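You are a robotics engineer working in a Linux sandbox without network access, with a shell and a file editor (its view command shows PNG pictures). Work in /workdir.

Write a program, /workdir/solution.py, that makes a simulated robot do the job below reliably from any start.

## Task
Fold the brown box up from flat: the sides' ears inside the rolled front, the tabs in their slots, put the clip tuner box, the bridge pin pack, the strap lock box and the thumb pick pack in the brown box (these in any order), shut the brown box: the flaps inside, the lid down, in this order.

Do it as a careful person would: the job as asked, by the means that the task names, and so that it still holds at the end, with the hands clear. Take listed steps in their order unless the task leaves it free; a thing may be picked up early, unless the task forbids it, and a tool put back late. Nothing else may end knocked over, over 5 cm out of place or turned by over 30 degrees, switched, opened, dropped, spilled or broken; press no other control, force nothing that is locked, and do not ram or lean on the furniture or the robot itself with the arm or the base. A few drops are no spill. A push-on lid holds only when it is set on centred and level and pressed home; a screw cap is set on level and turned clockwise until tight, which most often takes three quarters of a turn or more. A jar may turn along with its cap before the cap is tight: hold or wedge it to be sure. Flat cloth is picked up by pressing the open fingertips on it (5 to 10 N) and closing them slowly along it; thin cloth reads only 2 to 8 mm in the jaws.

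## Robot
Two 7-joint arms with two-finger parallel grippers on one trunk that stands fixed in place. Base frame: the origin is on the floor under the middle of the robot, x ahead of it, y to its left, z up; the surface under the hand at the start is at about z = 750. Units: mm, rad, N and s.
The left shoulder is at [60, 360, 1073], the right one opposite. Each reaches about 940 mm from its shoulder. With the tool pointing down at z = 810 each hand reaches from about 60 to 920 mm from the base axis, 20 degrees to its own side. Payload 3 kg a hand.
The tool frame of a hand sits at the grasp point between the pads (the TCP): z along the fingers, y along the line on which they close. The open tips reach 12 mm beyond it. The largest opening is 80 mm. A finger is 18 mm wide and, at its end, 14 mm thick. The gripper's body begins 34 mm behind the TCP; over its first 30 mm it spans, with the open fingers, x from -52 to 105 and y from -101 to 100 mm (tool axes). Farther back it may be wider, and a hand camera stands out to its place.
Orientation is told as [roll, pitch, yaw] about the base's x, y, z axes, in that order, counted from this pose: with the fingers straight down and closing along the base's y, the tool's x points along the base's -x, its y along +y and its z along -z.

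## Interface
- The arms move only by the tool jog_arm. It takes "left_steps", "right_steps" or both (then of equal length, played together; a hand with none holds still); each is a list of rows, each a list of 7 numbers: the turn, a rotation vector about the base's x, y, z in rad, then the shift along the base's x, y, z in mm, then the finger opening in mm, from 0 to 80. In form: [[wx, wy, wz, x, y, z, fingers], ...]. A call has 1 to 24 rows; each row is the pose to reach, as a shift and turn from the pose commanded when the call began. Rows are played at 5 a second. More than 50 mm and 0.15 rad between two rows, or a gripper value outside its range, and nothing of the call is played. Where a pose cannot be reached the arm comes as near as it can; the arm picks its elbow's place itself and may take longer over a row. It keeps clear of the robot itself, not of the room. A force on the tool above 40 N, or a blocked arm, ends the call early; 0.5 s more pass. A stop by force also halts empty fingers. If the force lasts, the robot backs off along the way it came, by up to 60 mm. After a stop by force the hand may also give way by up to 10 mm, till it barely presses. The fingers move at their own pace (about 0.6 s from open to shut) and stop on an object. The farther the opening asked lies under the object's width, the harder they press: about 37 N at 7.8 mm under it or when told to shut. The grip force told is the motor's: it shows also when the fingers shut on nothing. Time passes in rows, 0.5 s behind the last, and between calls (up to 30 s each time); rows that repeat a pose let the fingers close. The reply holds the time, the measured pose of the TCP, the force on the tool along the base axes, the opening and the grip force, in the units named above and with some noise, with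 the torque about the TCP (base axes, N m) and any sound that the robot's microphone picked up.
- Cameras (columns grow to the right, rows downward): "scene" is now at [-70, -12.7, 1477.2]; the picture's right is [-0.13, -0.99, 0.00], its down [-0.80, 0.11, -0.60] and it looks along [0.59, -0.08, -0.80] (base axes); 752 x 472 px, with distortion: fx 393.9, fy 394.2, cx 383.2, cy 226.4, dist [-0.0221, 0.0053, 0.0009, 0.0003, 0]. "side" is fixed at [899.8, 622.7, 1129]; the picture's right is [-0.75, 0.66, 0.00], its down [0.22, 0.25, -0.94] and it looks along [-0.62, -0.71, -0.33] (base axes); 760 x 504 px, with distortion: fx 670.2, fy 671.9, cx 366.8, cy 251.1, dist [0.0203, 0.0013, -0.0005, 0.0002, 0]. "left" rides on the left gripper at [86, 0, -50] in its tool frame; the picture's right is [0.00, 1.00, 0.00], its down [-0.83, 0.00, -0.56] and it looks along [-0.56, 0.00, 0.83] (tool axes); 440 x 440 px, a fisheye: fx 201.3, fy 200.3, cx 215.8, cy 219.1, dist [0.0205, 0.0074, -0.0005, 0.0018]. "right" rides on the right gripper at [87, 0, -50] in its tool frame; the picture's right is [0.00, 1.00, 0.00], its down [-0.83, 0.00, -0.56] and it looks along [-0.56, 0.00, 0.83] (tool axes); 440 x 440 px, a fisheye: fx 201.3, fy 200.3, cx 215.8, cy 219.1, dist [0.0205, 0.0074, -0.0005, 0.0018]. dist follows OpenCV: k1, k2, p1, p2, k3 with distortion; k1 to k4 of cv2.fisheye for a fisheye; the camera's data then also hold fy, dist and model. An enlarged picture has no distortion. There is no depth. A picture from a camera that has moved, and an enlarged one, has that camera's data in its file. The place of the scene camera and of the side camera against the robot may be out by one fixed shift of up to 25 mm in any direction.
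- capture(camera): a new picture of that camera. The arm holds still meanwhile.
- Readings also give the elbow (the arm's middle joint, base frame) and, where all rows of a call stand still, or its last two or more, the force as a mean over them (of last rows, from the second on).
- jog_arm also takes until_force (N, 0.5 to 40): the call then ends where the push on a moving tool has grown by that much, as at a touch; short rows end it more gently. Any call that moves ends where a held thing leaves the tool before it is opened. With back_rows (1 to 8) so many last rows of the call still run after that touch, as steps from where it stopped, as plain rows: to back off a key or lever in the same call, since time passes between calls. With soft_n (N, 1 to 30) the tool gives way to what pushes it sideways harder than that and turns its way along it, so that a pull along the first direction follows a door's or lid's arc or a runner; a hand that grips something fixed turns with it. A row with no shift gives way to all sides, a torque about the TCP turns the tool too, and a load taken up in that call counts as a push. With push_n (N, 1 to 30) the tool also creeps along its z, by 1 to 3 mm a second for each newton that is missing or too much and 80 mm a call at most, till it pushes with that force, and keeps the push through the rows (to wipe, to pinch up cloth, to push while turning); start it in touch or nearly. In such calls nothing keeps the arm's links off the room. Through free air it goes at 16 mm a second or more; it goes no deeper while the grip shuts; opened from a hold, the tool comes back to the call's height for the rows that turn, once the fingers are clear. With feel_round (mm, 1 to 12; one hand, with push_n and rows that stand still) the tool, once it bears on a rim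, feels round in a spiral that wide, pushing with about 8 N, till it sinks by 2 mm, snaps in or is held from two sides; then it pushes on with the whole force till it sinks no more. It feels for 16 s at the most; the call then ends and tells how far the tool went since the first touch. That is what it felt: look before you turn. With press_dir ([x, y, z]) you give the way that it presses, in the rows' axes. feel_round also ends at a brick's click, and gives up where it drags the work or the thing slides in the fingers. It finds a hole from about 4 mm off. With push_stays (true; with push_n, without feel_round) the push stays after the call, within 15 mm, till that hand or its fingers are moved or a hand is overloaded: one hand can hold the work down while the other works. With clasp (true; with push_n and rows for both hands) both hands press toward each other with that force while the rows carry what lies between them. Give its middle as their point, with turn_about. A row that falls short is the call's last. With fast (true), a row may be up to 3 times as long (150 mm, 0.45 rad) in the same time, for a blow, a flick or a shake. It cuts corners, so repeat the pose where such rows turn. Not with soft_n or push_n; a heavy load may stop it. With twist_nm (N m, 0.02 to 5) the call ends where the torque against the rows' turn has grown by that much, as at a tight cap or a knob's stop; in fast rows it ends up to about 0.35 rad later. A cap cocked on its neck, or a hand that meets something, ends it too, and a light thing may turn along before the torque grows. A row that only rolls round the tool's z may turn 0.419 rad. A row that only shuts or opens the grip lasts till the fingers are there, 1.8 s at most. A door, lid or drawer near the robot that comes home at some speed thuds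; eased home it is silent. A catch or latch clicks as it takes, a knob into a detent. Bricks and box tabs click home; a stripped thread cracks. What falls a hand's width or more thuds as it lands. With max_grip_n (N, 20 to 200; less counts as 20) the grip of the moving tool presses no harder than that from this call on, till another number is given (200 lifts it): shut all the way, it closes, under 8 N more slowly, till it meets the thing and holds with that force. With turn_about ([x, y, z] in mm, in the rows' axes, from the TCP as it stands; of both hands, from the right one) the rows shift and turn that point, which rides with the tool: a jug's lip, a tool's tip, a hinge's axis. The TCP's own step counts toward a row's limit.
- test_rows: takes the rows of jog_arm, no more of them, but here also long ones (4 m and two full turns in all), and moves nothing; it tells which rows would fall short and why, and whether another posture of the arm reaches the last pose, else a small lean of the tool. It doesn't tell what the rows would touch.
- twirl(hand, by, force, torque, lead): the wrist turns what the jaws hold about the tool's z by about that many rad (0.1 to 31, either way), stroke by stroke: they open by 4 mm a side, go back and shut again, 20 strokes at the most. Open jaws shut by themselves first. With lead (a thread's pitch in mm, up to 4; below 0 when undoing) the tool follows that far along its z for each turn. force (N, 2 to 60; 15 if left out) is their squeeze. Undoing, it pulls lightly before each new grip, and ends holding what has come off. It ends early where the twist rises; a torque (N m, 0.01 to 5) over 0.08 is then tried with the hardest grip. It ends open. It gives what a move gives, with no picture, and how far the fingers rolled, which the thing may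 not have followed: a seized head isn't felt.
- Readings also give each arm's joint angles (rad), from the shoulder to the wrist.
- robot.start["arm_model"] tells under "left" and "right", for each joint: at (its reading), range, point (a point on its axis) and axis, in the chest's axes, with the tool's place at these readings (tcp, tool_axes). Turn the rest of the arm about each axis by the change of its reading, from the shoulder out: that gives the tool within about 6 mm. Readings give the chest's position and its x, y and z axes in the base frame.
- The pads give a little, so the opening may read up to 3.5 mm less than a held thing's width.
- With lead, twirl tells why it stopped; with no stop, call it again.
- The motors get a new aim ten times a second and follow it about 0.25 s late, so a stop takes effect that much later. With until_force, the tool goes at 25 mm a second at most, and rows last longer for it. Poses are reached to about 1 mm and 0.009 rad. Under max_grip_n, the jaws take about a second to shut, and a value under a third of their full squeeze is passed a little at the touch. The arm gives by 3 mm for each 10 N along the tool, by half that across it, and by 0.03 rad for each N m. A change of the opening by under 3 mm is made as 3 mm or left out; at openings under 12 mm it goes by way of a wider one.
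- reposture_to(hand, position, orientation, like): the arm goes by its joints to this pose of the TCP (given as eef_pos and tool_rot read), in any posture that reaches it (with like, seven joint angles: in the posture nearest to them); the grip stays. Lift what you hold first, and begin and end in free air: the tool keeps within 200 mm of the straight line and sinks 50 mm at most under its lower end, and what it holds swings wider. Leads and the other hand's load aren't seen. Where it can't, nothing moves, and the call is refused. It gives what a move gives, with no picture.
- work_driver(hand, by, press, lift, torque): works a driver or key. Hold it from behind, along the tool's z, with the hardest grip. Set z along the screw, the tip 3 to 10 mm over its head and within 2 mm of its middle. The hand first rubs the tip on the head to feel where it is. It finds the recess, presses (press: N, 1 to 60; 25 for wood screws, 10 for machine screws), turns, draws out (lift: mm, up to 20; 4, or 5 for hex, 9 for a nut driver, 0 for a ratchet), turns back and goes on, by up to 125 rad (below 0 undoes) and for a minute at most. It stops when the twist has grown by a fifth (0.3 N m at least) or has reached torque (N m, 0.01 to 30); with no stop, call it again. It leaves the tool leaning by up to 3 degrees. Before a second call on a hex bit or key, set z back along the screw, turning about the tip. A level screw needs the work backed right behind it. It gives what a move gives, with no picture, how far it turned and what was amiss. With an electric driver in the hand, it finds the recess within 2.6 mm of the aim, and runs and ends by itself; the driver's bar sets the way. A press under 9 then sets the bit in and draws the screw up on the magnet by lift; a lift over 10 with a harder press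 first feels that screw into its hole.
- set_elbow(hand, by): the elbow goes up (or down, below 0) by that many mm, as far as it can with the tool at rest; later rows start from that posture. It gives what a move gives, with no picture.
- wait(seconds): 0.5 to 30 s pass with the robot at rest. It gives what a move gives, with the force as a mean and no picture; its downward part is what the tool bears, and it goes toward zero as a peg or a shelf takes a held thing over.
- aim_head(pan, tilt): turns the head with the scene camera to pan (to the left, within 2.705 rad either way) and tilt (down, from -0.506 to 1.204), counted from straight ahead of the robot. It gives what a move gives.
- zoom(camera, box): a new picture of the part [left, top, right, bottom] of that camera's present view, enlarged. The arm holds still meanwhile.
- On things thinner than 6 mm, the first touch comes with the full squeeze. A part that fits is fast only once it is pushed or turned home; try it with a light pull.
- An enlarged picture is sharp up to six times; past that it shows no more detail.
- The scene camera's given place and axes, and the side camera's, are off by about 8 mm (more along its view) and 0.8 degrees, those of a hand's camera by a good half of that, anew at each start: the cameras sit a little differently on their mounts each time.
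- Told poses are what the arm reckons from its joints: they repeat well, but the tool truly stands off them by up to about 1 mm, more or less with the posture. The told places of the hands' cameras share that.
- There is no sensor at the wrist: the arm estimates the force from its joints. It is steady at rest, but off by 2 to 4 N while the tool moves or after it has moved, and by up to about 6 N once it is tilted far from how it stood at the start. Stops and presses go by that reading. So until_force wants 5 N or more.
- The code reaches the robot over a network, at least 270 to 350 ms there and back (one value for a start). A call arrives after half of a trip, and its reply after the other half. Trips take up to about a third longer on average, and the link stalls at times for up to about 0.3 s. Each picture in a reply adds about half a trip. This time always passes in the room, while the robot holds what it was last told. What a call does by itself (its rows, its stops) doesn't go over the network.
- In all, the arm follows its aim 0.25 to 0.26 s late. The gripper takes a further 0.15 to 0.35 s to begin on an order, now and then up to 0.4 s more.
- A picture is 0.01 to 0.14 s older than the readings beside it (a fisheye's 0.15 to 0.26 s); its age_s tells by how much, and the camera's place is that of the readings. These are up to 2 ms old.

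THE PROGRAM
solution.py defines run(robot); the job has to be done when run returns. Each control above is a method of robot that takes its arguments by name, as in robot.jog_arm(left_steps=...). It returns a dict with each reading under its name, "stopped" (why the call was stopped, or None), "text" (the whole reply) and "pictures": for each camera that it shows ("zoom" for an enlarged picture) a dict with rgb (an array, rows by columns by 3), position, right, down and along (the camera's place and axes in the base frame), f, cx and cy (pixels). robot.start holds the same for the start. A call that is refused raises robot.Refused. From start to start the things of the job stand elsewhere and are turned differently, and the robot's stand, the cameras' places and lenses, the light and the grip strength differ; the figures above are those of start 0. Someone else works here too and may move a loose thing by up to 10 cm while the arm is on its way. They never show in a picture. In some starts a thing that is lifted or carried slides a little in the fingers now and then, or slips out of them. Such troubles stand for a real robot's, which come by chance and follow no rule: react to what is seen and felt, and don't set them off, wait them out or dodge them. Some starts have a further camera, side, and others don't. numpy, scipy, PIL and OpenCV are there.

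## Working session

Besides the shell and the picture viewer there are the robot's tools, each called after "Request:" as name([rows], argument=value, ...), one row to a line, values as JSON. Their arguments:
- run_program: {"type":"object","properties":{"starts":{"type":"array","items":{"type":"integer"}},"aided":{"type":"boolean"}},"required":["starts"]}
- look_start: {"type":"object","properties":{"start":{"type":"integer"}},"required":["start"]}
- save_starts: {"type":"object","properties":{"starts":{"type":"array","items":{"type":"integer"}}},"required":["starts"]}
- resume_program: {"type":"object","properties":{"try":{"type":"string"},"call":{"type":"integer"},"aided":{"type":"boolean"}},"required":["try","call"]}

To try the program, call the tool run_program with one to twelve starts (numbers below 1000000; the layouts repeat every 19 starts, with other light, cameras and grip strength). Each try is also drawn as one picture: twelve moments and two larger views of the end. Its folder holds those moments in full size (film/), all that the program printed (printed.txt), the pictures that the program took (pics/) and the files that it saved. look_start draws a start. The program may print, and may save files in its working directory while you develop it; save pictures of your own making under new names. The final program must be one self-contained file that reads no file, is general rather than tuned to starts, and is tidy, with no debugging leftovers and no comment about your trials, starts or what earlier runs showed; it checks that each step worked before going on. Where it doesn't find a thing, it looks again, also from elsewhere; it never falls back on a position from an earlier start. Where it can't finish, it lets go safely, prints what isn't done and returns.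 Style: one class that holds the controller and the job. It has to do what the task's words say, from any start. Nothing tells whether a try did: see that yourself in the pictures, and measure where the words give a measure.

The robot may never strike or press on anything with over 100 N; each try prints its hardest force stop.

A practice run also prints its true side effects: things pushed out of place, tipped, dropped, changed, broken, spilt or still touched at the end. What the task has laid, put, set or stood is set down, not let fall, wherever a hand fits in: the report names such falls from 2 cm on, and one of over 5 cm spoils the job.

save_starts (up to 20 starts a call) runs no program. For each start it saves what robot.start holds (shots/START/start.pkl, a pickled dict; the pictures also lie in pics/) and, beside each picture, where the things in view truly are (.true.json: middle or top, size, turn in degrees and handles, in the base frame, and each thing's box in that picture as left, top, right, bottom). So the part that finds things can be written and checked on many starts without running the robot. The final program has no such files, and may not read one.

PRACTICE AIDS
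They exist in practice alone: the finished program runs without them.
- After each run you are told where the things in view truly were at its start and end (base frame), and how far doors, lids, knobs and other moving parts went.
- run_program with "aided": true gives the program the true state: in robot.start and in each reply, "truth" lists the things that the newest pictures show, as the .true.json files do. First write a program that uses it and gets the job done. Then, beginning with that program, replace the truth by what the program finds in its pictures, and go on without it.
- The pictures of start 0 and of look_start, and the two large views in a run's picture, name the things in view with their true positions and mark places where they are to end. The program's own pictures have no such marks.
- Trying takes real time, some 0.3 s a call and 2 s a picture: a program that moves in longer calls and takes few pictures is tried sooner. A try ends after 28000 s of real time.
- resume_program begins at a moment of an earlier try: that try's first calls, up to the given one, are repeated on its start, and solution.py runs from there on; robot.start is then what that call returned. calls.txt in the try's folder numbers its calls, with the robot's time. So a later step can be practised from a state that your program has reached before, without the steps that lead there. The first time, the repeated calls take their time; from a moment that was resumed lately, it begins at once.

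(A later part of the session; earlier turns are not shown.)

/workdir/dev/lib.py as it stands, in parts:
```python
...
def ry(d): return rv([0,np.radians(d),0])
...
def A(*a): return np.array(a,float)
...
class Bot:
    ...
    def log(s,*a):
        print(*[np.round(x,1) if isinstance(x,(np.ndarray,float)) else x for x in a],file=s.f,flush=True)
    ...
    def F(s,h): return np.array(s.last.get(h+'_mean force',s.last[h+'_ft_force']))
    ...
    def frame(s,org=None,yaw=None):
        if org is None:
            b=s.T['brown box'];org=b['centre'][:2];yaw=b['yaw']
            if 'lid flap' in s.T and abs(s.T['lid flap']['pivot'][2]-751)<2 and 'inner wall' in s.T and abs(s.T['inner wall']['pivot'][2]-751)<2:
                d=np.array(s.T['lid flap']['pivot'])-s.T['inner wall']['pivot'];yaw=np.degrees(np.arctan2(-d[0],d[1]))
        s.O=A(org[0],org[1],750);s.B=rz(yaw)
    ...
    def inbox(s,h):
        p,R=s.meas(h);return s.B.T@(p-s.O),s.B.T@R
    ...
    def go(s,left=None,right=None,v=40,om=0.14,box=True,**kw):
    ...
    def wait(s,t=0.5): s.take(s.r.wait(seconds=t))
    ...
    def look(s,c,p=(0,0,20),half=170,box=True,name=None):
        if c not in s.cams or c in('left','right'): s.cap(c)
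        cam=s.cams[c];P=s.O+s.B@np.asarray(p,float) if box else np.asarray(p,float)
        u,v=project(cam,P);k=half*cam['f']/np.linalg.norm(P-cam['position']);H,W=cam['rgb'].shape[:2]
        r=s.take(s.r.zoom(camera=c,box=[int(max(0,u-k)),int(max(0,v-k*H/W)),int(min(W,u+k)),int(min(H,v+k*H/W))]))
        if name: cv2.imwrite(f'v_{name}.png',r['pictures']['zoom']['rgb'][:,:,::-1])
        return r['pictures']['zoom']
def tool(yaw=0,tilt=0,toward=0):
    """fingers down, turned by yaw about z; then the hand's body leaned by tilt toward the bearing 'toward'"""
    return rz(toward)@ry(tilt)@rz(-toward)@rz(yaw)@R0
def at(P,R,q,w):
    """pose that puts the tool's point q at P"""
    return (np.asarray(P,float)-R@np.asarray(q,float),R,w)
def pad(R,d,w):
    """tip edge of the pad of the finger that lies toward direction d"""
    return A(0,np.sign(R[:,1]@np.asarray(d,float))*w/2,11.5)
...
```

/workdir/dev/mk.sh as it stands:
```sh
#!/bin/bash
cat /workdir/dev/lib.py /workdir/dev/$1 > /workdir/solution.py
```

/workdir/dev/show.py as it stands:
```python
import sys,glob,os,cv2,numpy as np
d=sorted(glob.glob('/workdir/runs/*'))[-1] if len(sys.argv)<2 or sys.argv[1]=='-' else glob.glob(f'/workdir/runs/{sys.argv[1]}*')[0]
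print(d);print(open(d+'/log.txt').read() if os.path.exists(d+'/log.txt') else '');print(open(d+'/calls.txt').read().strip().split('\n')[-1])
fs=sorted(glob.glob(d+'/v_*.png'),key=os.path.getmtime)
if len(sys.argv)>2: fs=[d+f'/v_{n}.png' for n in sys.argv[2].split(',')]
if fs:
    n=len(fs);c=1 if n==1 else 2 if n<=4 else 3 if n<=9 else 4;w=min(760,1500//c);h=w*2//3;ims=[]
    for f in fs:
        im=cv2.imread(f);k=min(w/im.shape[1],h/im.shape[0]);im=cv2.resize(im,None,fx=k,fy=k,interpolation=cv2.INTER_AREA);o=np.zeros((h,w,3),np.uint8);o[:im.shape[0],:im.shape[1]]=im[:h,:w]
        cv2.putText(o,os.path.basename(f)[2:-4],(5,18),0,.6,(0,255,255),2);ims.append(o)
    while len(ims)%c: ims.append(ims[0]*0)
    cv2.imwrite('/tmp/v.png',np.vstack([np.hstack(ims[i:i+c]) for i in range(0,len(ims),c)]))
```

```bash
cd /workdir/dev; cat > e2.py <<'E'
def run(robot):
    b=Bot(robot);b.frame((470,-182),3.4)
    RL=tool(-90,25,90);R=tool(0,2.5,-90);q=pad(R,(0,-1,0),80);X=90;w=80
    b.go(left=at((0,80,30),RL,(0,0,12),80),right=at((X,-157,20),R,q,80))
    b.go(left=[at((0,80,10),RL,(0,0,12),80),at((0,80,-4),RL,(0,0,12),80)],right=[at((X,-157,5),R,q,80),at((X,-154,0),R,q,80)],v=8)
    b.look('side',(90,-90,20),80)
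    def rep(a):
        p,Rm=b.inbox('right');b.log('   ',a,b.T['right front ear']['now'],b.T['right side']['now'],p+Rm@q,b.B.T@b.F('right'))
    def P(a,r,dy=0): t=np.radians(a);return at((X,-88.2-r*np.cos(t)+dy,1+r*np.sin(t)),R,q,w)
    b.go(right=[at((X,-145.5,0),R,q,80)]+[P(a,57) for a in range(6,61,6)]+[P(60,68)],v=10);rep('60 free')
    R=tool(0,0,-90);w=0;q=A(0,15,12)
    b.go(right=[P(30,75),P(5,75),P(5,50)]);rep('under')
    def cyc(a0,top,hold=0,back=None):
        b.go(right=[P(a,50) for a in np.arange(a0,top,15)]+[P(top,50)]);rep(top)
        if hold: b.wait(hold);rep('held')
        b.go(right=[P(a,50) for a in np.arange(top,back,-15)]+[P(back,50)]);rep('free')
    cyc(20,95,0,30);cyc(45,95,12,30);cyc(45,95,0,30)
    cyc(45,125,0,45);cyc(60,135,0,50);cyc(60,150,0,60);cyc(75,162,0,70);cyc(75,175,0,70)
    b.look('side',(90,-90,20),120,name='back')
E
./mk.sh e2.py
```

```text
(no output)
```

Request:
run_program(starts=[0], aided=true)

```text
start 0: the program ran to its end; ended at 59 s after 23 calls; force stops 0; side effects: order box is still touched; picture: runs/011_start0/film.png
truly, at the start (base frame, mm): brown box middle [470.0, -182.0, 751.0], turned 3.0 degrees; clip tuner box middle [413.0, -466.0, 759.0], turned -106.0 degrees; brown box inside top [470.0, -181.0, 753.0], turned 3.0 degrees; bridge pin pack middle [383.0, 216.0, 758.0], turned -86.0 degrees; strap lock box middle [568.0, -462.0, 759.0], turned 48.0 degrees; thumb pick pack middle [511.0, 246.0, 758.0], turned -52.0 degrees; brown box inner wall middle [480.0, -355.0, 751.0], turned to 0.0 degrees (shut 90.0, open 0.0); brown box wall top middle [478.0, -327.0, 751.0], turned to -0.0 degrees (shut 90.0, open 0.0); brown box right front ear middle [571.0, -294.0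, 751.0], turned to -0.0 degrees (shut 90.0, open 0.0); brown box front wall middle [477.0, -299.0, 751.0], turned to -0.0 degrees (shut 90.0, open 0.0); cross screwdriver middle [645.0, 120.0, 765.0], turned -97.0 degrees; brown box left front ear middle [383.0, -305.0, 751.0], turned to -0.0 degrees (shut 90.0, open 0.0); largest hex key middle [727.0, 130.0, 765.0], turned to -0.0 degrees (shut 0.0, open 180.0); microfibre cloth middle [737.0, -402.0, 753.0], its own corners [[602.0, -290.0, 753.0], [623.0, -528.0, 754.0], [864.0, -509.0, 753.0], [843.0, -271.0, 753.0]], 100% lying open; second hex key middle [733.0, 136.0, 765.0], turned to -0.0 degrees (shut 0.0, open 180.0); third hex key middle [737.0, 141.0, 765.0], turned to -0.0 degrees (shut 0.0, open 180.0)
truly, at the end (base frame, mm): brown box middle [472.0, -183.0, 751.0], turned 4.0 degrees; clip tuner box middle [413.0, -466.0, 759.0], turned -106.0 degrees; brown box inside top [472.0, -181.0, 753.0], turned 4.0 degrees; bridge pin pack middle [383.0, 216.0, 758.0], turned -86.0 degrees; strap lock box middle [568.0, -462.0, 759.0], turned 48.0 degrees; thumb pick pack middle [511.0, 246.0, 758.0], turned -52.0 degrees; brown box back wall middle [464.0, -66.0, 752.0], turned to 0.3 degrees (shut 90.0, open 0.0); brown box right front ear middle [571.0, -263.0, 781.0], turned to 93.1 degrees (shut 90.0, open 0.0); brown box right back ear middle [558.0, -61.0, 752.0], turned to 0.3 degrees (shut 90.0, open 0.0); brown box left back ear middle [371.0, -72.0, 752.0], turned to 0.2 degrees (shut 90.0, open 0.0); brown box front wall middle [479.0, -299.0, 752.0], turned to 0.0 degrees (shut 90.0, open 0.0); brown box wall top middle [481.0, -327.0, 752.0], turned to -0.0 degrees (shut 90.0, open 0.0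); brown box inner wall middle [483.0, -355.0, 752.0], turned to -0.0 degrees (shut 90.0, open 0.0); brown box left side middle [378.0, -188.0, 752.0], turned to 0.1 degrees (shut 90.0, open 0.0); brown box right side middle [566.0, -177.0, 752.0], turned to 0.1 degrees (shut 90.0, open 0.0); brown box lid middle [457.0, 45.0, 752.0], turned to -0.3 degrees (shut 90.0, open 0.0)
truly, parts that move: brown box inner wall turns from 90 (shut) to 0 (open) degrees: 0 at the start, 0 to 0 on the way, -0 at the end; brown box wall top turns from 90 (shut) to 0 (open) degrees: -0 at the start, -0 to -0 on the way, -0 at the end; brown box right front ear turns from 90 (shut) to 0 (open) degrees: -0 at the start, -0 to 172 on the way, 93.1 at the end; brown box front wall turns from 90 (shut) to 0 (open) degrees: -0 at the start, -0 to -0 on the way, 0 at the end; brown box left front ear turns from 90 (shut) to 0 (open) degrees: -0 at the start, -0 to -0 on the way, -0 at the end; largest hex key turns from 0 (shut) to 180 (open) degrees: -0 at the start, -0 to -0 on the way, -0 at the end; second hex key turns from 0 (shut) to 180 (open) degrees: -0 at the start, -0 to -0 on the way, -0 at the end; third hex key turns from 0 (shut) to 180 (open) degrees: -0 at the start, -0 to -0 on the way, -0 at the end
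```

```bash
cd /workdir/dev; python3 show.py
```

```text
/workdir/runs/011_start0
    60 free 26.0 0.2 [  89.3 -121.9   60.1] [-0.3 -0.3 -0.1]
    under 27.8 0.0 [  91.7 -142.2    7.9] [  0.7 -12.2   6.1]
    95 94.7 0.5 [ 89.7 -83.7  51.1] [-0.2 -2.7  0. ]
    free 47.0 0.5 [  89.5 -131.1   26.1] [-0.6  0.4  0.7]
    95 94.9 0.4 [ 89.3 -83.7  51.3] [-1.3 -2.  -0.4]
    held 95.0 0.4 [ 89.5 -83.8  51.4] [-1.1 -2.  -0.3]
    free 55.0 0.4 [  90.3 -131.2   26.2] [-0.5  0.1  0.7]
    95 94.7 0.3 [ 89.6 -83.9  51.4] [-0.2 -2.4  0.1]
    free 55.0 0.3 [  90.  -131.2   26.3] [1.1 1.5 1.3]
    125 126.1 0.1 [ 90.  -59.   42.2] [-1.  -1.8  2.8]
    free 64.0 0.1 [  89.3 -123.1   36.9] [0.7 1.2 1. ]
    135 135.9 0.1 [ 89.6 -52.8  36.9] [ 0.3 -1.3  1.8]
    free 70.1 0.1 [  89.9 -120.1   40. ] [0.1 0.3 0.2]
    150 151.2 0.1 [ 89.9 -44.5  26.7] [ 0.8 -2.2  1.3]
    free 78.3 0.1 [  90.2 -112.9   44.6] [-0.3  0.4  2.1]
    162 163.6 0.1 [ 90.  -40.7  17.4] [ 0.2 -1.7  1.9]
    free 85.9 0.1 [  90.3 -104.9   48.4] [-0.1  0.4  1.4]
    175 172.0 0.0 [ 90.3 -38.9   9.2] [ 0.3 -3.1  9.2]
    free 93.2 0.1 [  89.4 -104.8   48.5] [0.7 1.5 1.2]

23 58.7 s zoom
```

```bash
cd /workdir/dev
cat > e2.py <<'E'
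def run(robot):
    b=Bot(robot);b.frame((470,-182),3.4)
    RL=tool(-90,20,90);R=tool(90,2.5,0);q=pad(R,(1,0,0),80);Y=-15;w=80
    b.go(left=at((-20,55,30),RL,(0,0,12),80),right=at((126,Y,20),R,q,80))
    b.go(left=[at((-20,55,10),RL,(0,0,12),80),at((-20,55,-7),RL,(0,0,12),80)],right=[at((126,Y,5),R,q,80),at((122,Y,0),R,q,80)],v=8)
    b.look('side',(90,0,20),80)
    def rep(a):
        p,Rm=b.inbox('right');s=b.T['right side']['now'];F=b.B.T@b.F('right');t=np.radians(s)
        b.log('   ',a,s,p+Rm@q,F,'perp',F[0]*np.sin(t)-F[2]*np.cos(t),'L',b.B.T@b.F('left'),b.T['brown box']['centre'])
    def P(a,r,dx=0): t=np.radians(a);return at((68.6+r*np.cos(t)+dx,Y,0.7+r*np.sin(t)),R,q,w)
    b.go(right=[P(0,45),P(0,39)],v=5);rep(0)
    for a in(8,16,24,32,45,60,75,90):
        b.go(right=P(a,47,-8*np.cos(np.radians(a))),v=4);rep(a)
        if a>10 and b.T['right side']['now']<5: return
    b.go(right=P(90,60),v=10);rep('free')
    b.look('side',(90,0,20),120,name='back')
E
./mk.sh e2.py
```

```text
(no output)
```

Request:
run_program(starts=[0], aided=true)

```text
start 0: the program ran to its end; ended at 22 s after 14 calls; force stops 0; side effects: order box is still touched; order box left side is still touched; picture: runs/012_start0/film.png
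truly, at the start (base frame, mm): brown box middle [470.0, -182.0, 751.0], turned 3.0 degrees; clip tuner box middle [413.0, -466.0, 759.0], turned -106.0 degrees; brown box inside top [470.0, -181.0, 753.0], turned 3.0 degrees; bridge pin pack middle [383.0, 216.0, 758.0], turned -86.0 degrees; strap lock box middle [568.0, -462.0, 759.0], turned 48.0 degrees; thumb pick pack middle [511.0, 246.0, 758.0], turned -52.0 degrees; brown box inner wall middle [480.0, -355.0, 751.0], turned to 0.0 degrees (shut 90.0, open 0.0); brown box wall top middle [478.0, -327.0, 751.0], turned to -0.0 degrees (shut 90.0, open 0.0); brown box right front ear middle [571.0, -294.0, 751.0], turned to -0.0 degrees (shut 90.0, open 0.0); brown box front wall middle [477.0, -299.0, 751.0], turned to -0.0 degrees (shut 90.0, open 0.0); cross screwdriver middle [645.0, 120.0, 765.0], turned -97.0 degrees; brown box left front ear middle [383.0, -305.0, 751.0], turned to -0.0 degrees (shut 90.0, open 0.0); largest hex key middle [727.0, 130.0, 765.0], turned to -0.0 degrees (shut 0.0, open 180.0); microfibre cloth middle [737.0, -402.0, 753.0], its own corners [[602.0, -290.0, 753.0], [623.0, -528.0, 754.0], [864.0, -509.0, 753.0], [843.0, -271.0, 753.0]], 100% lying open; second hex key middle [733.0, 136.0, 765.0], turned to -0.0 degrees (shut 0.0, open 180.0); third hex key middle [737.0, 141.0, 765.0], turned to -0.0 degrees (shut 0.0, open 180.0)
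truly, at the end (base frame, mm): brown box middle [469.0, -185.0, 751.0], turned 2.0 degrees; clip tuner box middle [413.0, -466.0, 759.0], turned -106.0 degrees; brown box inside top [468.0, -183.0, 753.0], turned 2.0 degrees; bridge pin pack middle [383.0, 216.0, 758.0], turned -86.0 degrees; strap lock box middle [568.0, -462.0, 759.0], turned 48.0 degrees; thumb pick pack middle [511.0, 246.0, 758.0], turned -52.0 degrees; brown box back wall middle [463.0, -68.0, 752.0], turned to 0.4 degrees (shut 90.0, open 0.0); brown box right side middle [562.0, -180.0, 756.0], turned to 10.2 degrees (shut 90.0, open 0.0); brown box left back ear middle [370.0, -72.0, 752.0], turned to 0.3 degrees (shut 90.0, open 0.0); brown box left side middle [374.0, -189.0, 752.0], turned to 0.1 degrees (shut 90.0, open 0.0); brown box right back ear middle [557.0, -64.0, 756.0], turned to 0.1 degrees (shut 90.0, open 0.0); brown box front wall middle [474.0, -301.0, 752.0], turned to 0.1 degrees (shut 90.0, open 0.0); brown box right front ear middle [567.0, -298.0, 756.0], turned to -0.0 degrees (shut 90.0, open 0.0); marker pen middle [635.0, -160.0, 759.0], turned -99.0 degrees; brown box wall top middle [475.0, -330.0, 752.0], turned to -0.0 degrees (shut 90.0, open 0.0); brown box lid middle [459.0, 44.0, 752.0], turned to -0.4 degrees (shut 90.0, open 0.0)
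truly, parts that move: brown box inner wall turns from 90 (shut) to 0 (open) degrees: 0 at the start, 0 to 0 on the way, 0 at the end; brown box wall top turns from 90 (shut) to 0 (open) degrees: -0 at the start, -0 to -0 on the way, -0 at the end; brown box right front ear turns from 90 (shut) to 0 (open) degrees: -0 at the start, -0 to -0 on the way, -0 at the end; brown box front wall turns from 90 (shut) to 0 (open) degrees: -0 at the start, -0 to 0.1 on the way, 0.1 at the end; brown box left front ear turns from 90 (shut) to 0 (open) degrees: -0 at the start, -0 to -0 on the way, -0 at the end; largest hex key turns from 0 (shut) to 180 (open) degrees: -0 at the start, -0 to -0 on the way, -0 at the end; second hex key turns from 0 (shut) to 180 (open) degrees: -0 at the start, -0 to -0 on the way, -0 at the end; third hex key turns from 0 (shut) to 180 (open) degrees: -0 at the start, -0 to -0 on the way, -0 at the end
```

```bash
cd /workdir/dev; python3 show.py
```

```text
/workdir/runs/012_start0
    0 3.5 [115.4 -17.9   4.3] [21.1 -5.9  1. ] perp 0.3 L [-8.3  4.3 28.9] [467.0, -184.0, 751.0]
    8 10.5 [114.5 -18.3  10.6] [19.4 -6.6 -0.7] perp 4.2 L [-8.9  4.2 28.9] [467.0, -184.0, 751.0]
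    16 18.1 [112.9 -18.2  17. ] [18.3 -4.9  0. ] perp 5.7 L [-8.4  3.6 28. ] [467.0, -184.0, 751.0]
    24 25.8 [110.3 -18.   23.4] [16.4 -6.7  2.3] perp 5.1 L [-8.7  4.4 28.7] [467.0, -184.0, 751.0]
    32 10.2 [102.  -14.2  26.5] [-0.6 -0.4  0.5] perp -0.6 L [-7.   1.4 27.7] [468.0, -184.0, 751.0]
    45 10.2 [ 97.2 -14.8  34.4] [-0.  -0.3 -0.2] perp 0.2 L [-6.4  2.3 27.5] [468.0, -184.0, 751.0]
    60 10.2 [ 88.8 -14.5  42.1] [ 0.9 -0.6 -0.9] perp 1.0 L [-6.1  2.  27.4] [468.0, -184.0, 751.0]
    75 10.2 [ 79.2 -14.8  46.3] [ 1.4 -0.3  0.3] perp -0.0 L [-6.   1.7 27.5] [468.0, -184.0, 751.0]
    90 10.2 [ 69.  -14.4  47.8] [ 1.  -0.9  0.4] perp -0.2 L [-5.5  1.3 27.3] [468.0, -184.0, 751.0]
    free 10.2 [ 68.7 -14.7  60.5] [ 0.8 -0.3 -0.1] perp 0.2 L [-5.7  1.6 27.8] [469.0, -184.0, 751.0]

14 21.3 s zoom
```

```bash
cd /workdir/dev; cat > e2.py <<'E'
def run(robot):
    b=Bot(robot);b.frame((470,-182),3.4)
    RL=ry(-12)@tool(-90,12,90);R=tool(90,2.5,0);q=pad(R,(1,0,0),80);Y=-35;w=80
    b.go(left=at((-15,58,30),RL,(0,0,12),0),right=at((126,Y,20),R,q,80))
    b.go(left=[at((-15,58,12),RL,(0,0,12),0),at((-15,58,-4),RL,(0,0,12),0)],right=[at((126,Y,5),R,q,80),at((122,Y,0),R,q,80)],v=8)
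    b.look('side',(90,0,20),80)
    def rep(a):
        p,Rm=b.inbox('right');s=b.T['right side']['now'];F=b.B.T@b.F('right');t=np.radians(s)
        b.log('   ',a,s,p+Rm@q,F,'perp',F[0]*np.sin(t)-F[2]*np.cos(t),'L',b.B.T@b.F('left'),b.T['brown box']['centre'])
    def P(a,r,dx=0,dz=0): t=np.radians(a);return at((68.6+r*np.cos(t)+dx,Y,r*np.sin(t)+dz),R,q,w)
    b.go(right=[P(0,46),P(0,44),P(4,44),P(8,44)],v=5);rep('s1')
    b.go(right=[P(5,46),P(3,49),P(2,52),P(0,52)],v=5);rep('down')
    b.go(right=[P(0,46),P(0,44)]+[P(a,48,-4) for a in(6,12,20,30)],v=8);rep(30)
    b.go(right=[P(a,48,-4,-(a-30)*.15) for a in(40,50,60)],v=8);rep(60)
    b.go(right=[P(75,39,0),P(90,39,1.4,1.4)],v=10);rep(90)
    b.go(right=[P(a,39,1,2) for a in(105,120,135)],v=10);rep(135)
    b.go(right=[P(a,39,0,2) for a in(150,160,170)],v=10);rep(170)
    b.look('side',(40,0,20),160,name='170')
    b.go(right=[P(a,39,0,2) for a in(150,130)],v=15);rep(130)
    b.go(right=[P(a,39,1,2) for a in(110,90,70)],v=15);rep('free')
    b.go(right=[P(70,65),P(100,65),at((40,Y,65),R,q,0)])
    R=tool(90);q=A(0,-15*np.sign(R[0,1])*-1,12);w=0
    b.go(right=[P(120,40)]+[P(a,40,-1,2) for a in(105,90,75,60)]);rep('back 60')
    b.go(right=[P(a,40,0,2) for a in(75,90,105)]);rep('free')
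    b.go(right=[P(a,40,-1,2) for a in(90,75,60,45,30)]);rep('back 30')
    b.go(right=[P(a,40,0,2) for a in(45,60,75,90,105)]);rep('free')
    b.go(right=[P(a,40,-1,2) for a in(90,75,60,45,30,15,3)]);rep('back 0')
    b.go(right=[P(a,40,0,2) for a in(15,30,45,60,75,90,105)]);rep('free')
    b.wait(5);rep('5 s')
E
./mk.sh e2.py
```

```text
(no output)
```

Request:
run_program(starts=[0], aided=true)

```text
start 0: the program ran to its end; ended at 40 s after 21 calls; force stops 0; side effects: order box is still touched; picture: runs/013_start0/film.png
truly, at the start (base frame, mm): brown box middle [470.0, -182.0, 751.0], turned 3.0 degrees; clip tuner box middle [413.0, -466.0, 759.0], turned -106.0 degrees; brown box inside top [470.0, -181.0, 753.0], turned 3.0 degrees; bridge pin pack middle [383.0, 216.0, 758.0], turned -86.0 degrees; strap lock box middle [568.0, -462.0, 759.0], turned 48.0 degrees; thumb pick pack middle [511.0, 246.0, 758.0], turned -52.0 degrees; brown box inner wall middle [480.0, -355.0, 751.0], turned to 0.0 degrees (shut 90.0, open 0.0); brown box wall top middle [478.0, -327.0, 751.0], turned to -0.0 degrees (shut 90.0, open 0.0); brown box right front ear middle [571.0, -294.0, 751.0], turned to -0.0 degrees (shut 90.0, open 0.0); brown box front wall middle [477.0, -299.0, 751.0], turned to -0.0 degrees (shut 90.0, open 0.0); cross screwdriver middle [645.0, 120.0, 765.0], turned -97.0 degrees; brown box left front ear middle [383.0, -305.0, 751.0], turned to -0.0 degrees (shut 90.0, open 0.0); largest hex key middle [727.0, 130.0, 765.0], turned to -0.0 degrees (shut 0.0, open 180.0); microfibre cloth middle [737.0, -402.0, 753.0], its own corners [[602.0, -290.0, 753.0], [623.0, -528.0, 754.0], [864.0, -509.0, 753.0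], [843.0, -271.0, 753.0]], 100% lying open; second hex key middle [733.0, 136.0, 765.0], turned to -0.0 degrees (shut 0.0, open 180.0); third hex key middle [737.0, 141.0, 765.0], turned to -0.0 degrees (shut 0.0, open 180.0)
truly, at the end (base frame, mm): brown box middle [467.0, -185.0, 751.0], turned 1.0 degrees; clip tuner box middle [413.0, -466.0, 759.0], turned -106.0 degrees; brown box inside top [467.0, -183.0, 753.0], turned 1.0 degrees; bridge pin pack middle [383.0, 216.0, 758.0], turned -86.0 degrees; strap lock box middle [568.0, -462.0, 759.0], turned 48.0 degrees; thumb pick pack middle [511.0, 246.0, 758.0], turned -52.0 degrees; brown box back wall middle [464.0, -68.0, 752.0], turned to 0.2 degrees (shut 90.0, open 0.0); brown box right side middle [561.0, -183.0, 752.0], turned to 0.0 degrees (shut 90.0, open 0.0); brown box left back ear middle [370.0, -71.0, 752.0], turned to 0.1 degrees (shut 90.0, open 0.0); brown box left side middle [373.0, -187.0, 752.0], turned to 0.1 degrees (shut 90.0, open 0.0); brown box front wall middle [470.0, -302.0, 752.0], turned to -0.0 degrees (shut 90.0, open 0.0); brown box right front ear middle [564.0, -300.0, 752.0], turned to -0.0 degrees (shut 90.0, open 0.0); brown box right back ear middle [558.0, -67.0, 752.0], turned to 0.1 degrees (shut 90.0, open 0.0); brown box wall top middle [470.0, -330.0, 752.0], turned to -0.0 degrees (shut 90.0, open 0.0); marker pen middle [635.0, -160.0, 759.0], turned -99.0 degrees; brown box inner wall middle [471.0, -358.0, 752.0], turned to -0.0 degrees (shut 90.0, open 0.0)
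truly, parts that move: brown box inner wall turns from 90 (shut) to 0 (open) degrees: 0 at the start, 0 to 0 on the way, -0 at the end; brown box wall top turns from 90 (shut) to 0 (open) degrees: -0 at the start, -0 to -0 on the way, -0 at the end; brown box right front ear turns from 90 (shut) to 0 (open) degrees: -0 at the start, -0 to -0 on the way, -0 at the end; brown box front wall turns from 90 (shut) to 0 (open) degrees: -0 at the start, -0 to -0 on the way, -0 at the end; brown box left front ear turns from 90 (shut) to 0 (open) degrees: -0 at the start, -0 to -0 on the way, -0 at the end; largest hex key turns from 0 (shut) to 180 (open) degrees: -0 at the start, -0 to -0 on the way, -0 at the end; second hex key turns from 0 (shut) to 180 (open) degrees: -0 at the start, -0 to -0 on the way, -0 at the end; third hex key turns from 0 (shut) to 180 (open) degrees: -0 at the start, -0 to -0 on the way, -0 at the end
```

```bash
cd /workdir/dev; python3 show.py
```

```text
/workdir/runs/013_start0
    s1 5.8 [115.3 -37.3   6.8] [10.7 -5.3 -0.8] perp 1.9 L [-4.2  1.9 18.6] [468.0, -184.0, 751.0]
    down 1.0 [120.2 -34.3   1.5] [-4.3 -0.5  4.6] perp -4.7 L [-4.1  1.5 18.4] [468.0, -184.0, 751.0]
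    30 0.0 [106.4 -35.2  24.1] [ 0.4 -0.4  0.3] perp -0.3 L [-4.1  0.3 17.8] [466.0, -185.0, 751.0]
    60 0.0 [ 88.7 -35.2  37.3] [ 0.7  0.1 -0.4] perp 0.4 L [-3.9  0.1 18.1] [466.0, -185.0, 751.0]
    90 0.0 [ 69.9 -34.7  41. ] [ 1.4 -0.3  0.7] perp -0.7 L [-3.7 -0.1 17.6] [466.0, -185.0, 751.0]
    135 0.0 [ 42.6 -34.3  30. ] [ 1.6 -0.3  1. ] perp -1.0 L [-3.5  0.1 17.7] [466.0, -185.0, 751.0]
    170 0.0 [ 30.1 -34.5   8.7] [-0.2 -0.9  2.5] perp -2.5 L [-3.6 -0.4 17.8] [467.0, -185.0, 751.0]
    130 0.0 [ 43.9 -34.3  32.5] [-1.1 -0.2 -0.7] perp 0.7 L [-3.1 -0.1 17.5] [467.0, -185.0, 751.0]
    free 0.0 [ 82.7 -34.4  39. ] [ 0.2 -0.8  0.4] perp -0.4 L [-3.7 -0.1 17.9] [467.0, -185.0, 751.0]
    back 60 0.0 [ 87.3 -34.7  36.7] [-2.   0.7  1. ] perp -1.0 L [-3.3 -0.7 17.9] [467.0, -185.0, 751.0]
    free 0.0 [ 58.1 -35.   40.9] [ 1.7 -0.2  0.8] perp -0.8 L [-2.7 -0.2 17.5] [467.0, -185.0, 751.0]
    back 30 0.0 [102.  -35.   22.9] [-0.4  0.7  2.1] perp -2.1 L [-3.1 -0.7 17.9] [467.0, -185.0, 751.0]
    free 0.0 [ 58.7 -34.5  41.1] [ 1.6 -0.1  0.4] perp -0.4 L [-2.9 -0.4 17.5] [467.0, -185.0, 751.0]
    back 0 0.0 [107.5 -34.7   4.4] [-0.7  0.3  1.7] perp -1.7 L [-3.4 -0.8 18.2] [467.0, -185.0, 751.0]
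    free 0.0 [ 57.9 -35.1  41.4] [ 1.7 -0.4  0.5] perp -0.5 L [-2.5 -1.1 17.3] [467.0, -185.0, 751.0]
    5 s 0.0 [ 58.  -35.   41.4] [ 1.7 -0.2  0.5] perp -0.5 L [-2.7 -0.8 17.6] [467.0, -185.0, 751.0]

21 40.1 s wait
```

```bash
cd /workdir/dev; cat lib.py; cat e2.py; cat mk.sh; cat show.py; ls /workdir /workdir/runs
```

```text
import numpy as np, cv2, json
from scipy.spatial.transform import Rotation as Rot
R0=np.diag([-1.,1.,-1.])
def rv(v): return Rot.from_rotvec(np.asarray(v,float)).as_matrix()
def rx(d): return rv([np.radians(d),0,0])
def ry(d): return rv([0,np.radians(d),0])
def rz(d): return rv([0,0,np.radians(d)])
def lg(R): return Rot.from_matrix(R).as_rotvec()
def A(*a): return np.array(a,float)
def project(c,P):
    d=np.asarray(P,float)-c['position']
    x,y,z=d@c['right'],d@c['down'],d@c['along']
    m=c.get('model')
    if m=='fisheye':
        r=np.hypot(x,y)+1e-9;t=np.arctan2(r,z);k=c['dist'];t2=t*t
        s=t*(1+t2*(k[0]+t2*(k[1]+t2*(k[2]+t2*k[3]))))/r
        u,v=x*s,y*s
    else:
        u,v=x/z,y/z
        if m=='radial':
            k1,k2,p1,p2,k3=c['dist'];r2=u*u+v*v;s=1+r2*(k1+r2*(k2+r2*k3))
            u,v=u*s+2*p1*u*v+p2*(r2+2*u*u),v*s+p1*(r2+2*v*v)+2*p2*u*v
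    return np.stack([c['cx']+c['f']*u,c['cy']+c.get('fy',c['f'])*v],-1)
class Bot:
    def __init__(s,robot):
        s.r=robot;s.last=robot.start;s.f=open('log.txt','w');s.cmd={};s.w={};s.T={};s.n=0
        s.cams=dict(robot.start.get('pictures',{}))
        s.take(robot.start)
        if 'left_eef_pos' not in s.last: s.take(robot.wait(seconds=0.5))
        for h in('left','right'): s.sync(h);s.w[h]=s.last[h+'_width']
    def log(s,*a):
        print(*[np.round(x,1) if isinstance(x,(np.ndarray,float)) else x for x in a],file=s.f,flush=True)
    def take(s,r):
        if 'left_eef_pos' in r: s.last=r
        for t in r.get('truth') or []: s.T[t['name'].replace('brown box ','')]=t
        s.fresh=[t['name'].replace('brown box ','') for t in r.get('truth') or []]
        return r
    def meas(s,h):
        return np.array(s.last[h+'_eef_pos']),Rot.from_euler('xyz',s.last[h+'_tool_rot']).as_matrix()@R0
    def F(s,h): return np.array(s.last.get(h+'_mean force',s.last[h+'_ft_force']))
    def sync(s,h): s.cmd[h]=s.meas(h)
    def frame(s,org=None,yaw=None):
        if org is None:
            b=s.T['brown box'];org=b['centre'][:2];yaw=b['yaw']
            if 'lid flap' in s.T and abs(s.T['lid flap']['pivot'][2]-751)<2 and 'inner wall' in s.T and abs(s.T['inner wall']['pivot'][2]-751)<2:
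                d=np.array(s.T['lid flap']['pivot'])-s.T['inner wall']['pivot'];yaw=np.degrees(np.arctan2(-d[0],d[1]))
        s.O=A(org[0],org[1],750);s.B=rz(yaw)
    def W(s,p,R): return s.O+s.B@p,s.B@R
    def inbox(s,h):
        p,R=s.meas(h);return s.B.T@(p-s.O),s.B.T@R
    def state(s,tag=''):
        o=[]
        for n in s.fresh:
            t=s.T[n]
            if 'now' in t and 'hex' not in n:
                o.append(f"{''.join(w[0] if w in('left','right') else w[:2] for w in n.split())}={t['now']:.0f}")
                if 'ear' in n:
                    q=s.B.T@(np.array(t['pivot'])-s.O);o[-1]+=f"(s{np.degrees(np.arctan2(q[2]-1.4,abs(q[0])-68.6)):.0f})"
            elif n in('right side','left side'): o.append(f"{n}={t['now']}")
        b=s.T.get('brown box')
        if b: o.append(f"box{np.round(s.B.T@(np.array(b['centre'])-s.O))} y{b['yaw']} t{b['tilt']}")
        s.log('  S',tag,' '.join(o))
    def hand(s,h,tag=''):
        p,R=s.inbox(h);s.log('  H',tag,h,p,'w',s.last[h+'_width'],'F',s.B.T@s.F(h),'g',s.last[h+'_grasp_force'])
    def dense(s,h,path,v,om):
        """path: list of (p,R,w) in the base frame -> one pose per row"""
        p0,Ra=s.cmd[h];out=[]
        for p,R,w in path:
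            d=lg(R@Ra.T);n=max(1,int(np.ceil(max(np.linalg.norm(p-p0)/v,np.linalg.norm(d)/om))))
            for i in range(1,n+1): out.append((p0+(p-p0)*i/n,rv(d*i/n)@Ra,w))
            p0,Ra=p,R
        return out
    def go(s,left=None,right=None,v=40,om=0.14,box=True,**kw):
        P={}
        for h,path in(('left',left),('right',right)):
            if path is None: continue
            if isinstance(path,tuple): path=[path]
            path=[(*(s.W(np.asarray(q[0],float),q[1]) if box else (np.asarray(q[0],float),q[1])),q[2] if len(q)>2 else s.w[h]) for q in path]
            P[h]=s.dense(h,path,v,om)
        N=max(map(len,P.values()))
        for h in P: P[h]+=[P[h][-1]]*(N-len(P[h]))
        for k in range(0,N,24):
            a={}
            for h in P:
                p0,Ra=s.cmd[h];a[h+'_steps']=[[*map(float,lg(R@Ra.T)),*map(float,p-p0),float(w)] for p,R,w in P[h][k:k+24]]
            r=s.take(s.r.jog_arm(**a,**kw));s.n+=1
            for h in P: q=P[h][k:k+24][-1];s.cmd[h]=q[:2];s.w[h]=q[2]
            extra=[l for l in r['text'].split('\n') if not l.startswith(('left_','right_','chest','head','time','left joints','right joints'))]
            extra=[l for l in extra if l!=r['stopped']]
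            if extra or r['stopped']: s.log('  !',(r['stopped'] or '').split(';')[0][:110],extra or '')
            if r['stopped'] or 'push_n' in kw or 'soft_n' in kw:
                for h in P: s.sync(h)
            if r['stopped']: return r['stopped']
    def wait(s,t=0.5): s.take(s.r.wait(seconds=t))
    def cap(s,c):
        r=s.take(s.r.capture(camera=c));s.cams[c]=r['pictures'][c];return s.cams[c]
    def look(s,c,p=(0,0,20),half=170,box=True,name=None):
        if c not in s.cams or c in('left','right'): s.cap(c)
        cam=s.cams[c];P=s.O+s.B@np.asarray(p,float) if box else np.asarray(p,float)
        u,v=project(cam,P);k=half*cam['f']/np.linalg.norm(P-cam['position']);H,W=cam['rgb'].shape[:2]
        r=s.take(s.r.zoom(camera=c,box=[int(max(0,u-k)),int(max(0,v-k*H/W)),int(min(W,u+k)),int(min(H,v+k*H/W))]))
        if name: cv2.imwrite(f'v_{name}.png',r['pictures']['zoom']['rgb'][:,:,::-1])
        return r['pictures']['zoom']
def tool(yaw=0,tilt=0,toward=0):
    """fingers down, turned by yaw about z; then the hand's body leaned by tilt toward the bearing 'toward'"""
    return rz(toward)@ry(tilt)@rz(-toward)@rz(yaw)@R0
def at(P,R,q,w):
    """pose that puts the tool's point q at P"""
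    return (np.asarray(P,float)-R@np.asarray(q,float),R,w)
def pad(R,d,w):
    """tip edge of the pad of the finger that lies toward direction d"""
    return A(0,np.sign(R[:,1]@np.asarray(d,float))*w/2,11.5)
def boxframe(b):
    t=b.T['brown box'];b.frame(t['centre'][:2],np.degrees(np.arctan2(b.B[1,0],b.B[0,0])))
def run(robot):
    b=Bot(robot);b.frame((470,-182),3.4)
    RL=ry(-12)@tool(-90,12,90);R=tool(90,2.5,0);q=pad(R,(1,0,0),80);Y=-35;w=80
    b.go(left=at((-15,58,30),RL,(0,0,12),0),right=at((126,Y,20),R,q,80))
    b.go(left=[at((-15,58,12),RL,(0,0,12),0),at((-15,58,-4),RL,(0,0,12),0)],right=[at((126,Y,5),R,q,80),at((122,Y,0),R,q,80)],v=8)
    b.look('side',(90,0,20),80)
    def rep(a):
        p,Rm=b.inbox('right');s=b.T['right side']['now'];F=b.B.T@b.F('right');t=np.radians(s)
        b.log('   ',a,s,p+Rm@q,F,'perp',F[0]*np.sin(t)-F[2]*np.cos(t),'L',b.B.T@b.F('left'),b.T['brown box']['centre'])
    def P(a,r,dx=0,dz=0): t=np.radians(a);return at((68.6+r*np.cos(t)+dx,Y,r*np.sin(t)+dz),R,q,w)
    b.go(right=[P(0,46),P(0,44),P(4,44),P(8,44)],v=5);rep('s1')
    b.go(right=[P(5,46),P(3,49),P(2,52),P(0,52)],v=5);rep('down')
    b.go(right=[P(0,46),P(0,44)]+[P(a,48,-4) for a in(6,12,20,30)],v=8);rep(30)
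    b.go(right=[P(a,48,-4,-(a-30)*.15) for a in(40,50,60)],v=8);rep(60)
    b.go(right=[P(75,39,0),P(90,39,1.4,1.4)],v=10);rep(90)
    b.go(right=[P(a,39,1,2) for a in(105,120,135)],v=10);rep(135)
    b.go(right=[P(a,39,0,2) for a in(150,160,170)],v=10);rep(170)
    b.look('side',(40,0,20),160,name='170')
    b.go(right=[P(a,39,0,2) for a in(150,130)],v=15);rep(130)
    b.go(right=[P(a,39,1,2) for a in(110,90,70)],v=15);rep('free')
    b.go(right=[P(70,65),P(100,65),at((40,Y,65),R,q,0)])
    R=tool(90);q=A(0,-15*np.sign(R[0,1])*-1,12);w=0
    b.go(right=[P(120,40)]+[P(a,40,-1,2) for a in(105,90,75,60)]);rep('back 60')
    b.go(right=[P(a,40,0,2) for a in(75,90,105)]);rep('free')
    b.go(right=[P(a,40,-1,2) for a in(90,75,60,45,30)]);rep('back 30')
    b.go(right=[P(a,40,0,2) for a in(45,60,75,90,105)]);rep('free')
    b.go(right=[P(a,40,-1,2) for a in(90,75,60,45,30,15,3)]);rep('back 0')
    b.go(right=[P(a,40,0,2) for a in(15,30,45,60,75,90,105)]);rep('free')
    b.wait(5);rep('5 s')
#!/bin/bash
cat /workdir/dev/lib.py /workdir/dev/$1 > /workdir/solution.py
import sys,glob,os,cv2,numpy as np
d=sorted(glob.glob('/workdir/runs/*'))[-1] if len(sys.argv)<2 or sys.argv[1]=='-' else glob.glob(f'/workdir/runs/{sys.argv[1]}*')[0]
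print(d);print(open(d+'/log.txt').read() if os.path.exists(d+'/log.txt') else '');print(open(d+'/calls.txt').read().strip().split('\n')[-1])
fs=sorted(glob.glob(d+'/v_*.png'),key=os.path.getmtime)
if len(sys.argv)>2: fs=[d+f'/v_{n}.png' for n in sys.argv[2].split(',')]
if fs:
    n=len(fs);c=1 if n==1 else 2 if n<=4 else 3 if n<=9 else 4;w=min(760,1500//c);h=w*2//3;ims=[]
    for f in fs:
        im=cv2.imread(f);k=min(w/im.shape[1],h/im.shape[0]);im=cv2.resize(im,None,fx=k,fy=k,interpolation=cv2.INTER_AREA);o=np.zeros((h,w,3),np.uint8);o[:im.shape[0],:im.shape[1]]=im[:h,:w]
        cv2.putText(o,os.path.basename(f)[2:-4],(5,18),0,.6,(0,255,255),2);ims.append(o)
    while len(ims)%c: ims.append(ims[0]*0)
    cv2.imwrite('/tmp/v.png',np.vstack([np.hstack(ims[i:i+c]) for i in range(0,len(ims),c)]))
/workdir:
dev
pics
runs
shots
solution.py
start0

/workdir/runs:
002_start0
003_start0
004_start0
005_start0
006_start0
007_start0
008_start0
009_start0
010_start0
011_start0
012_start0
013_start0
```

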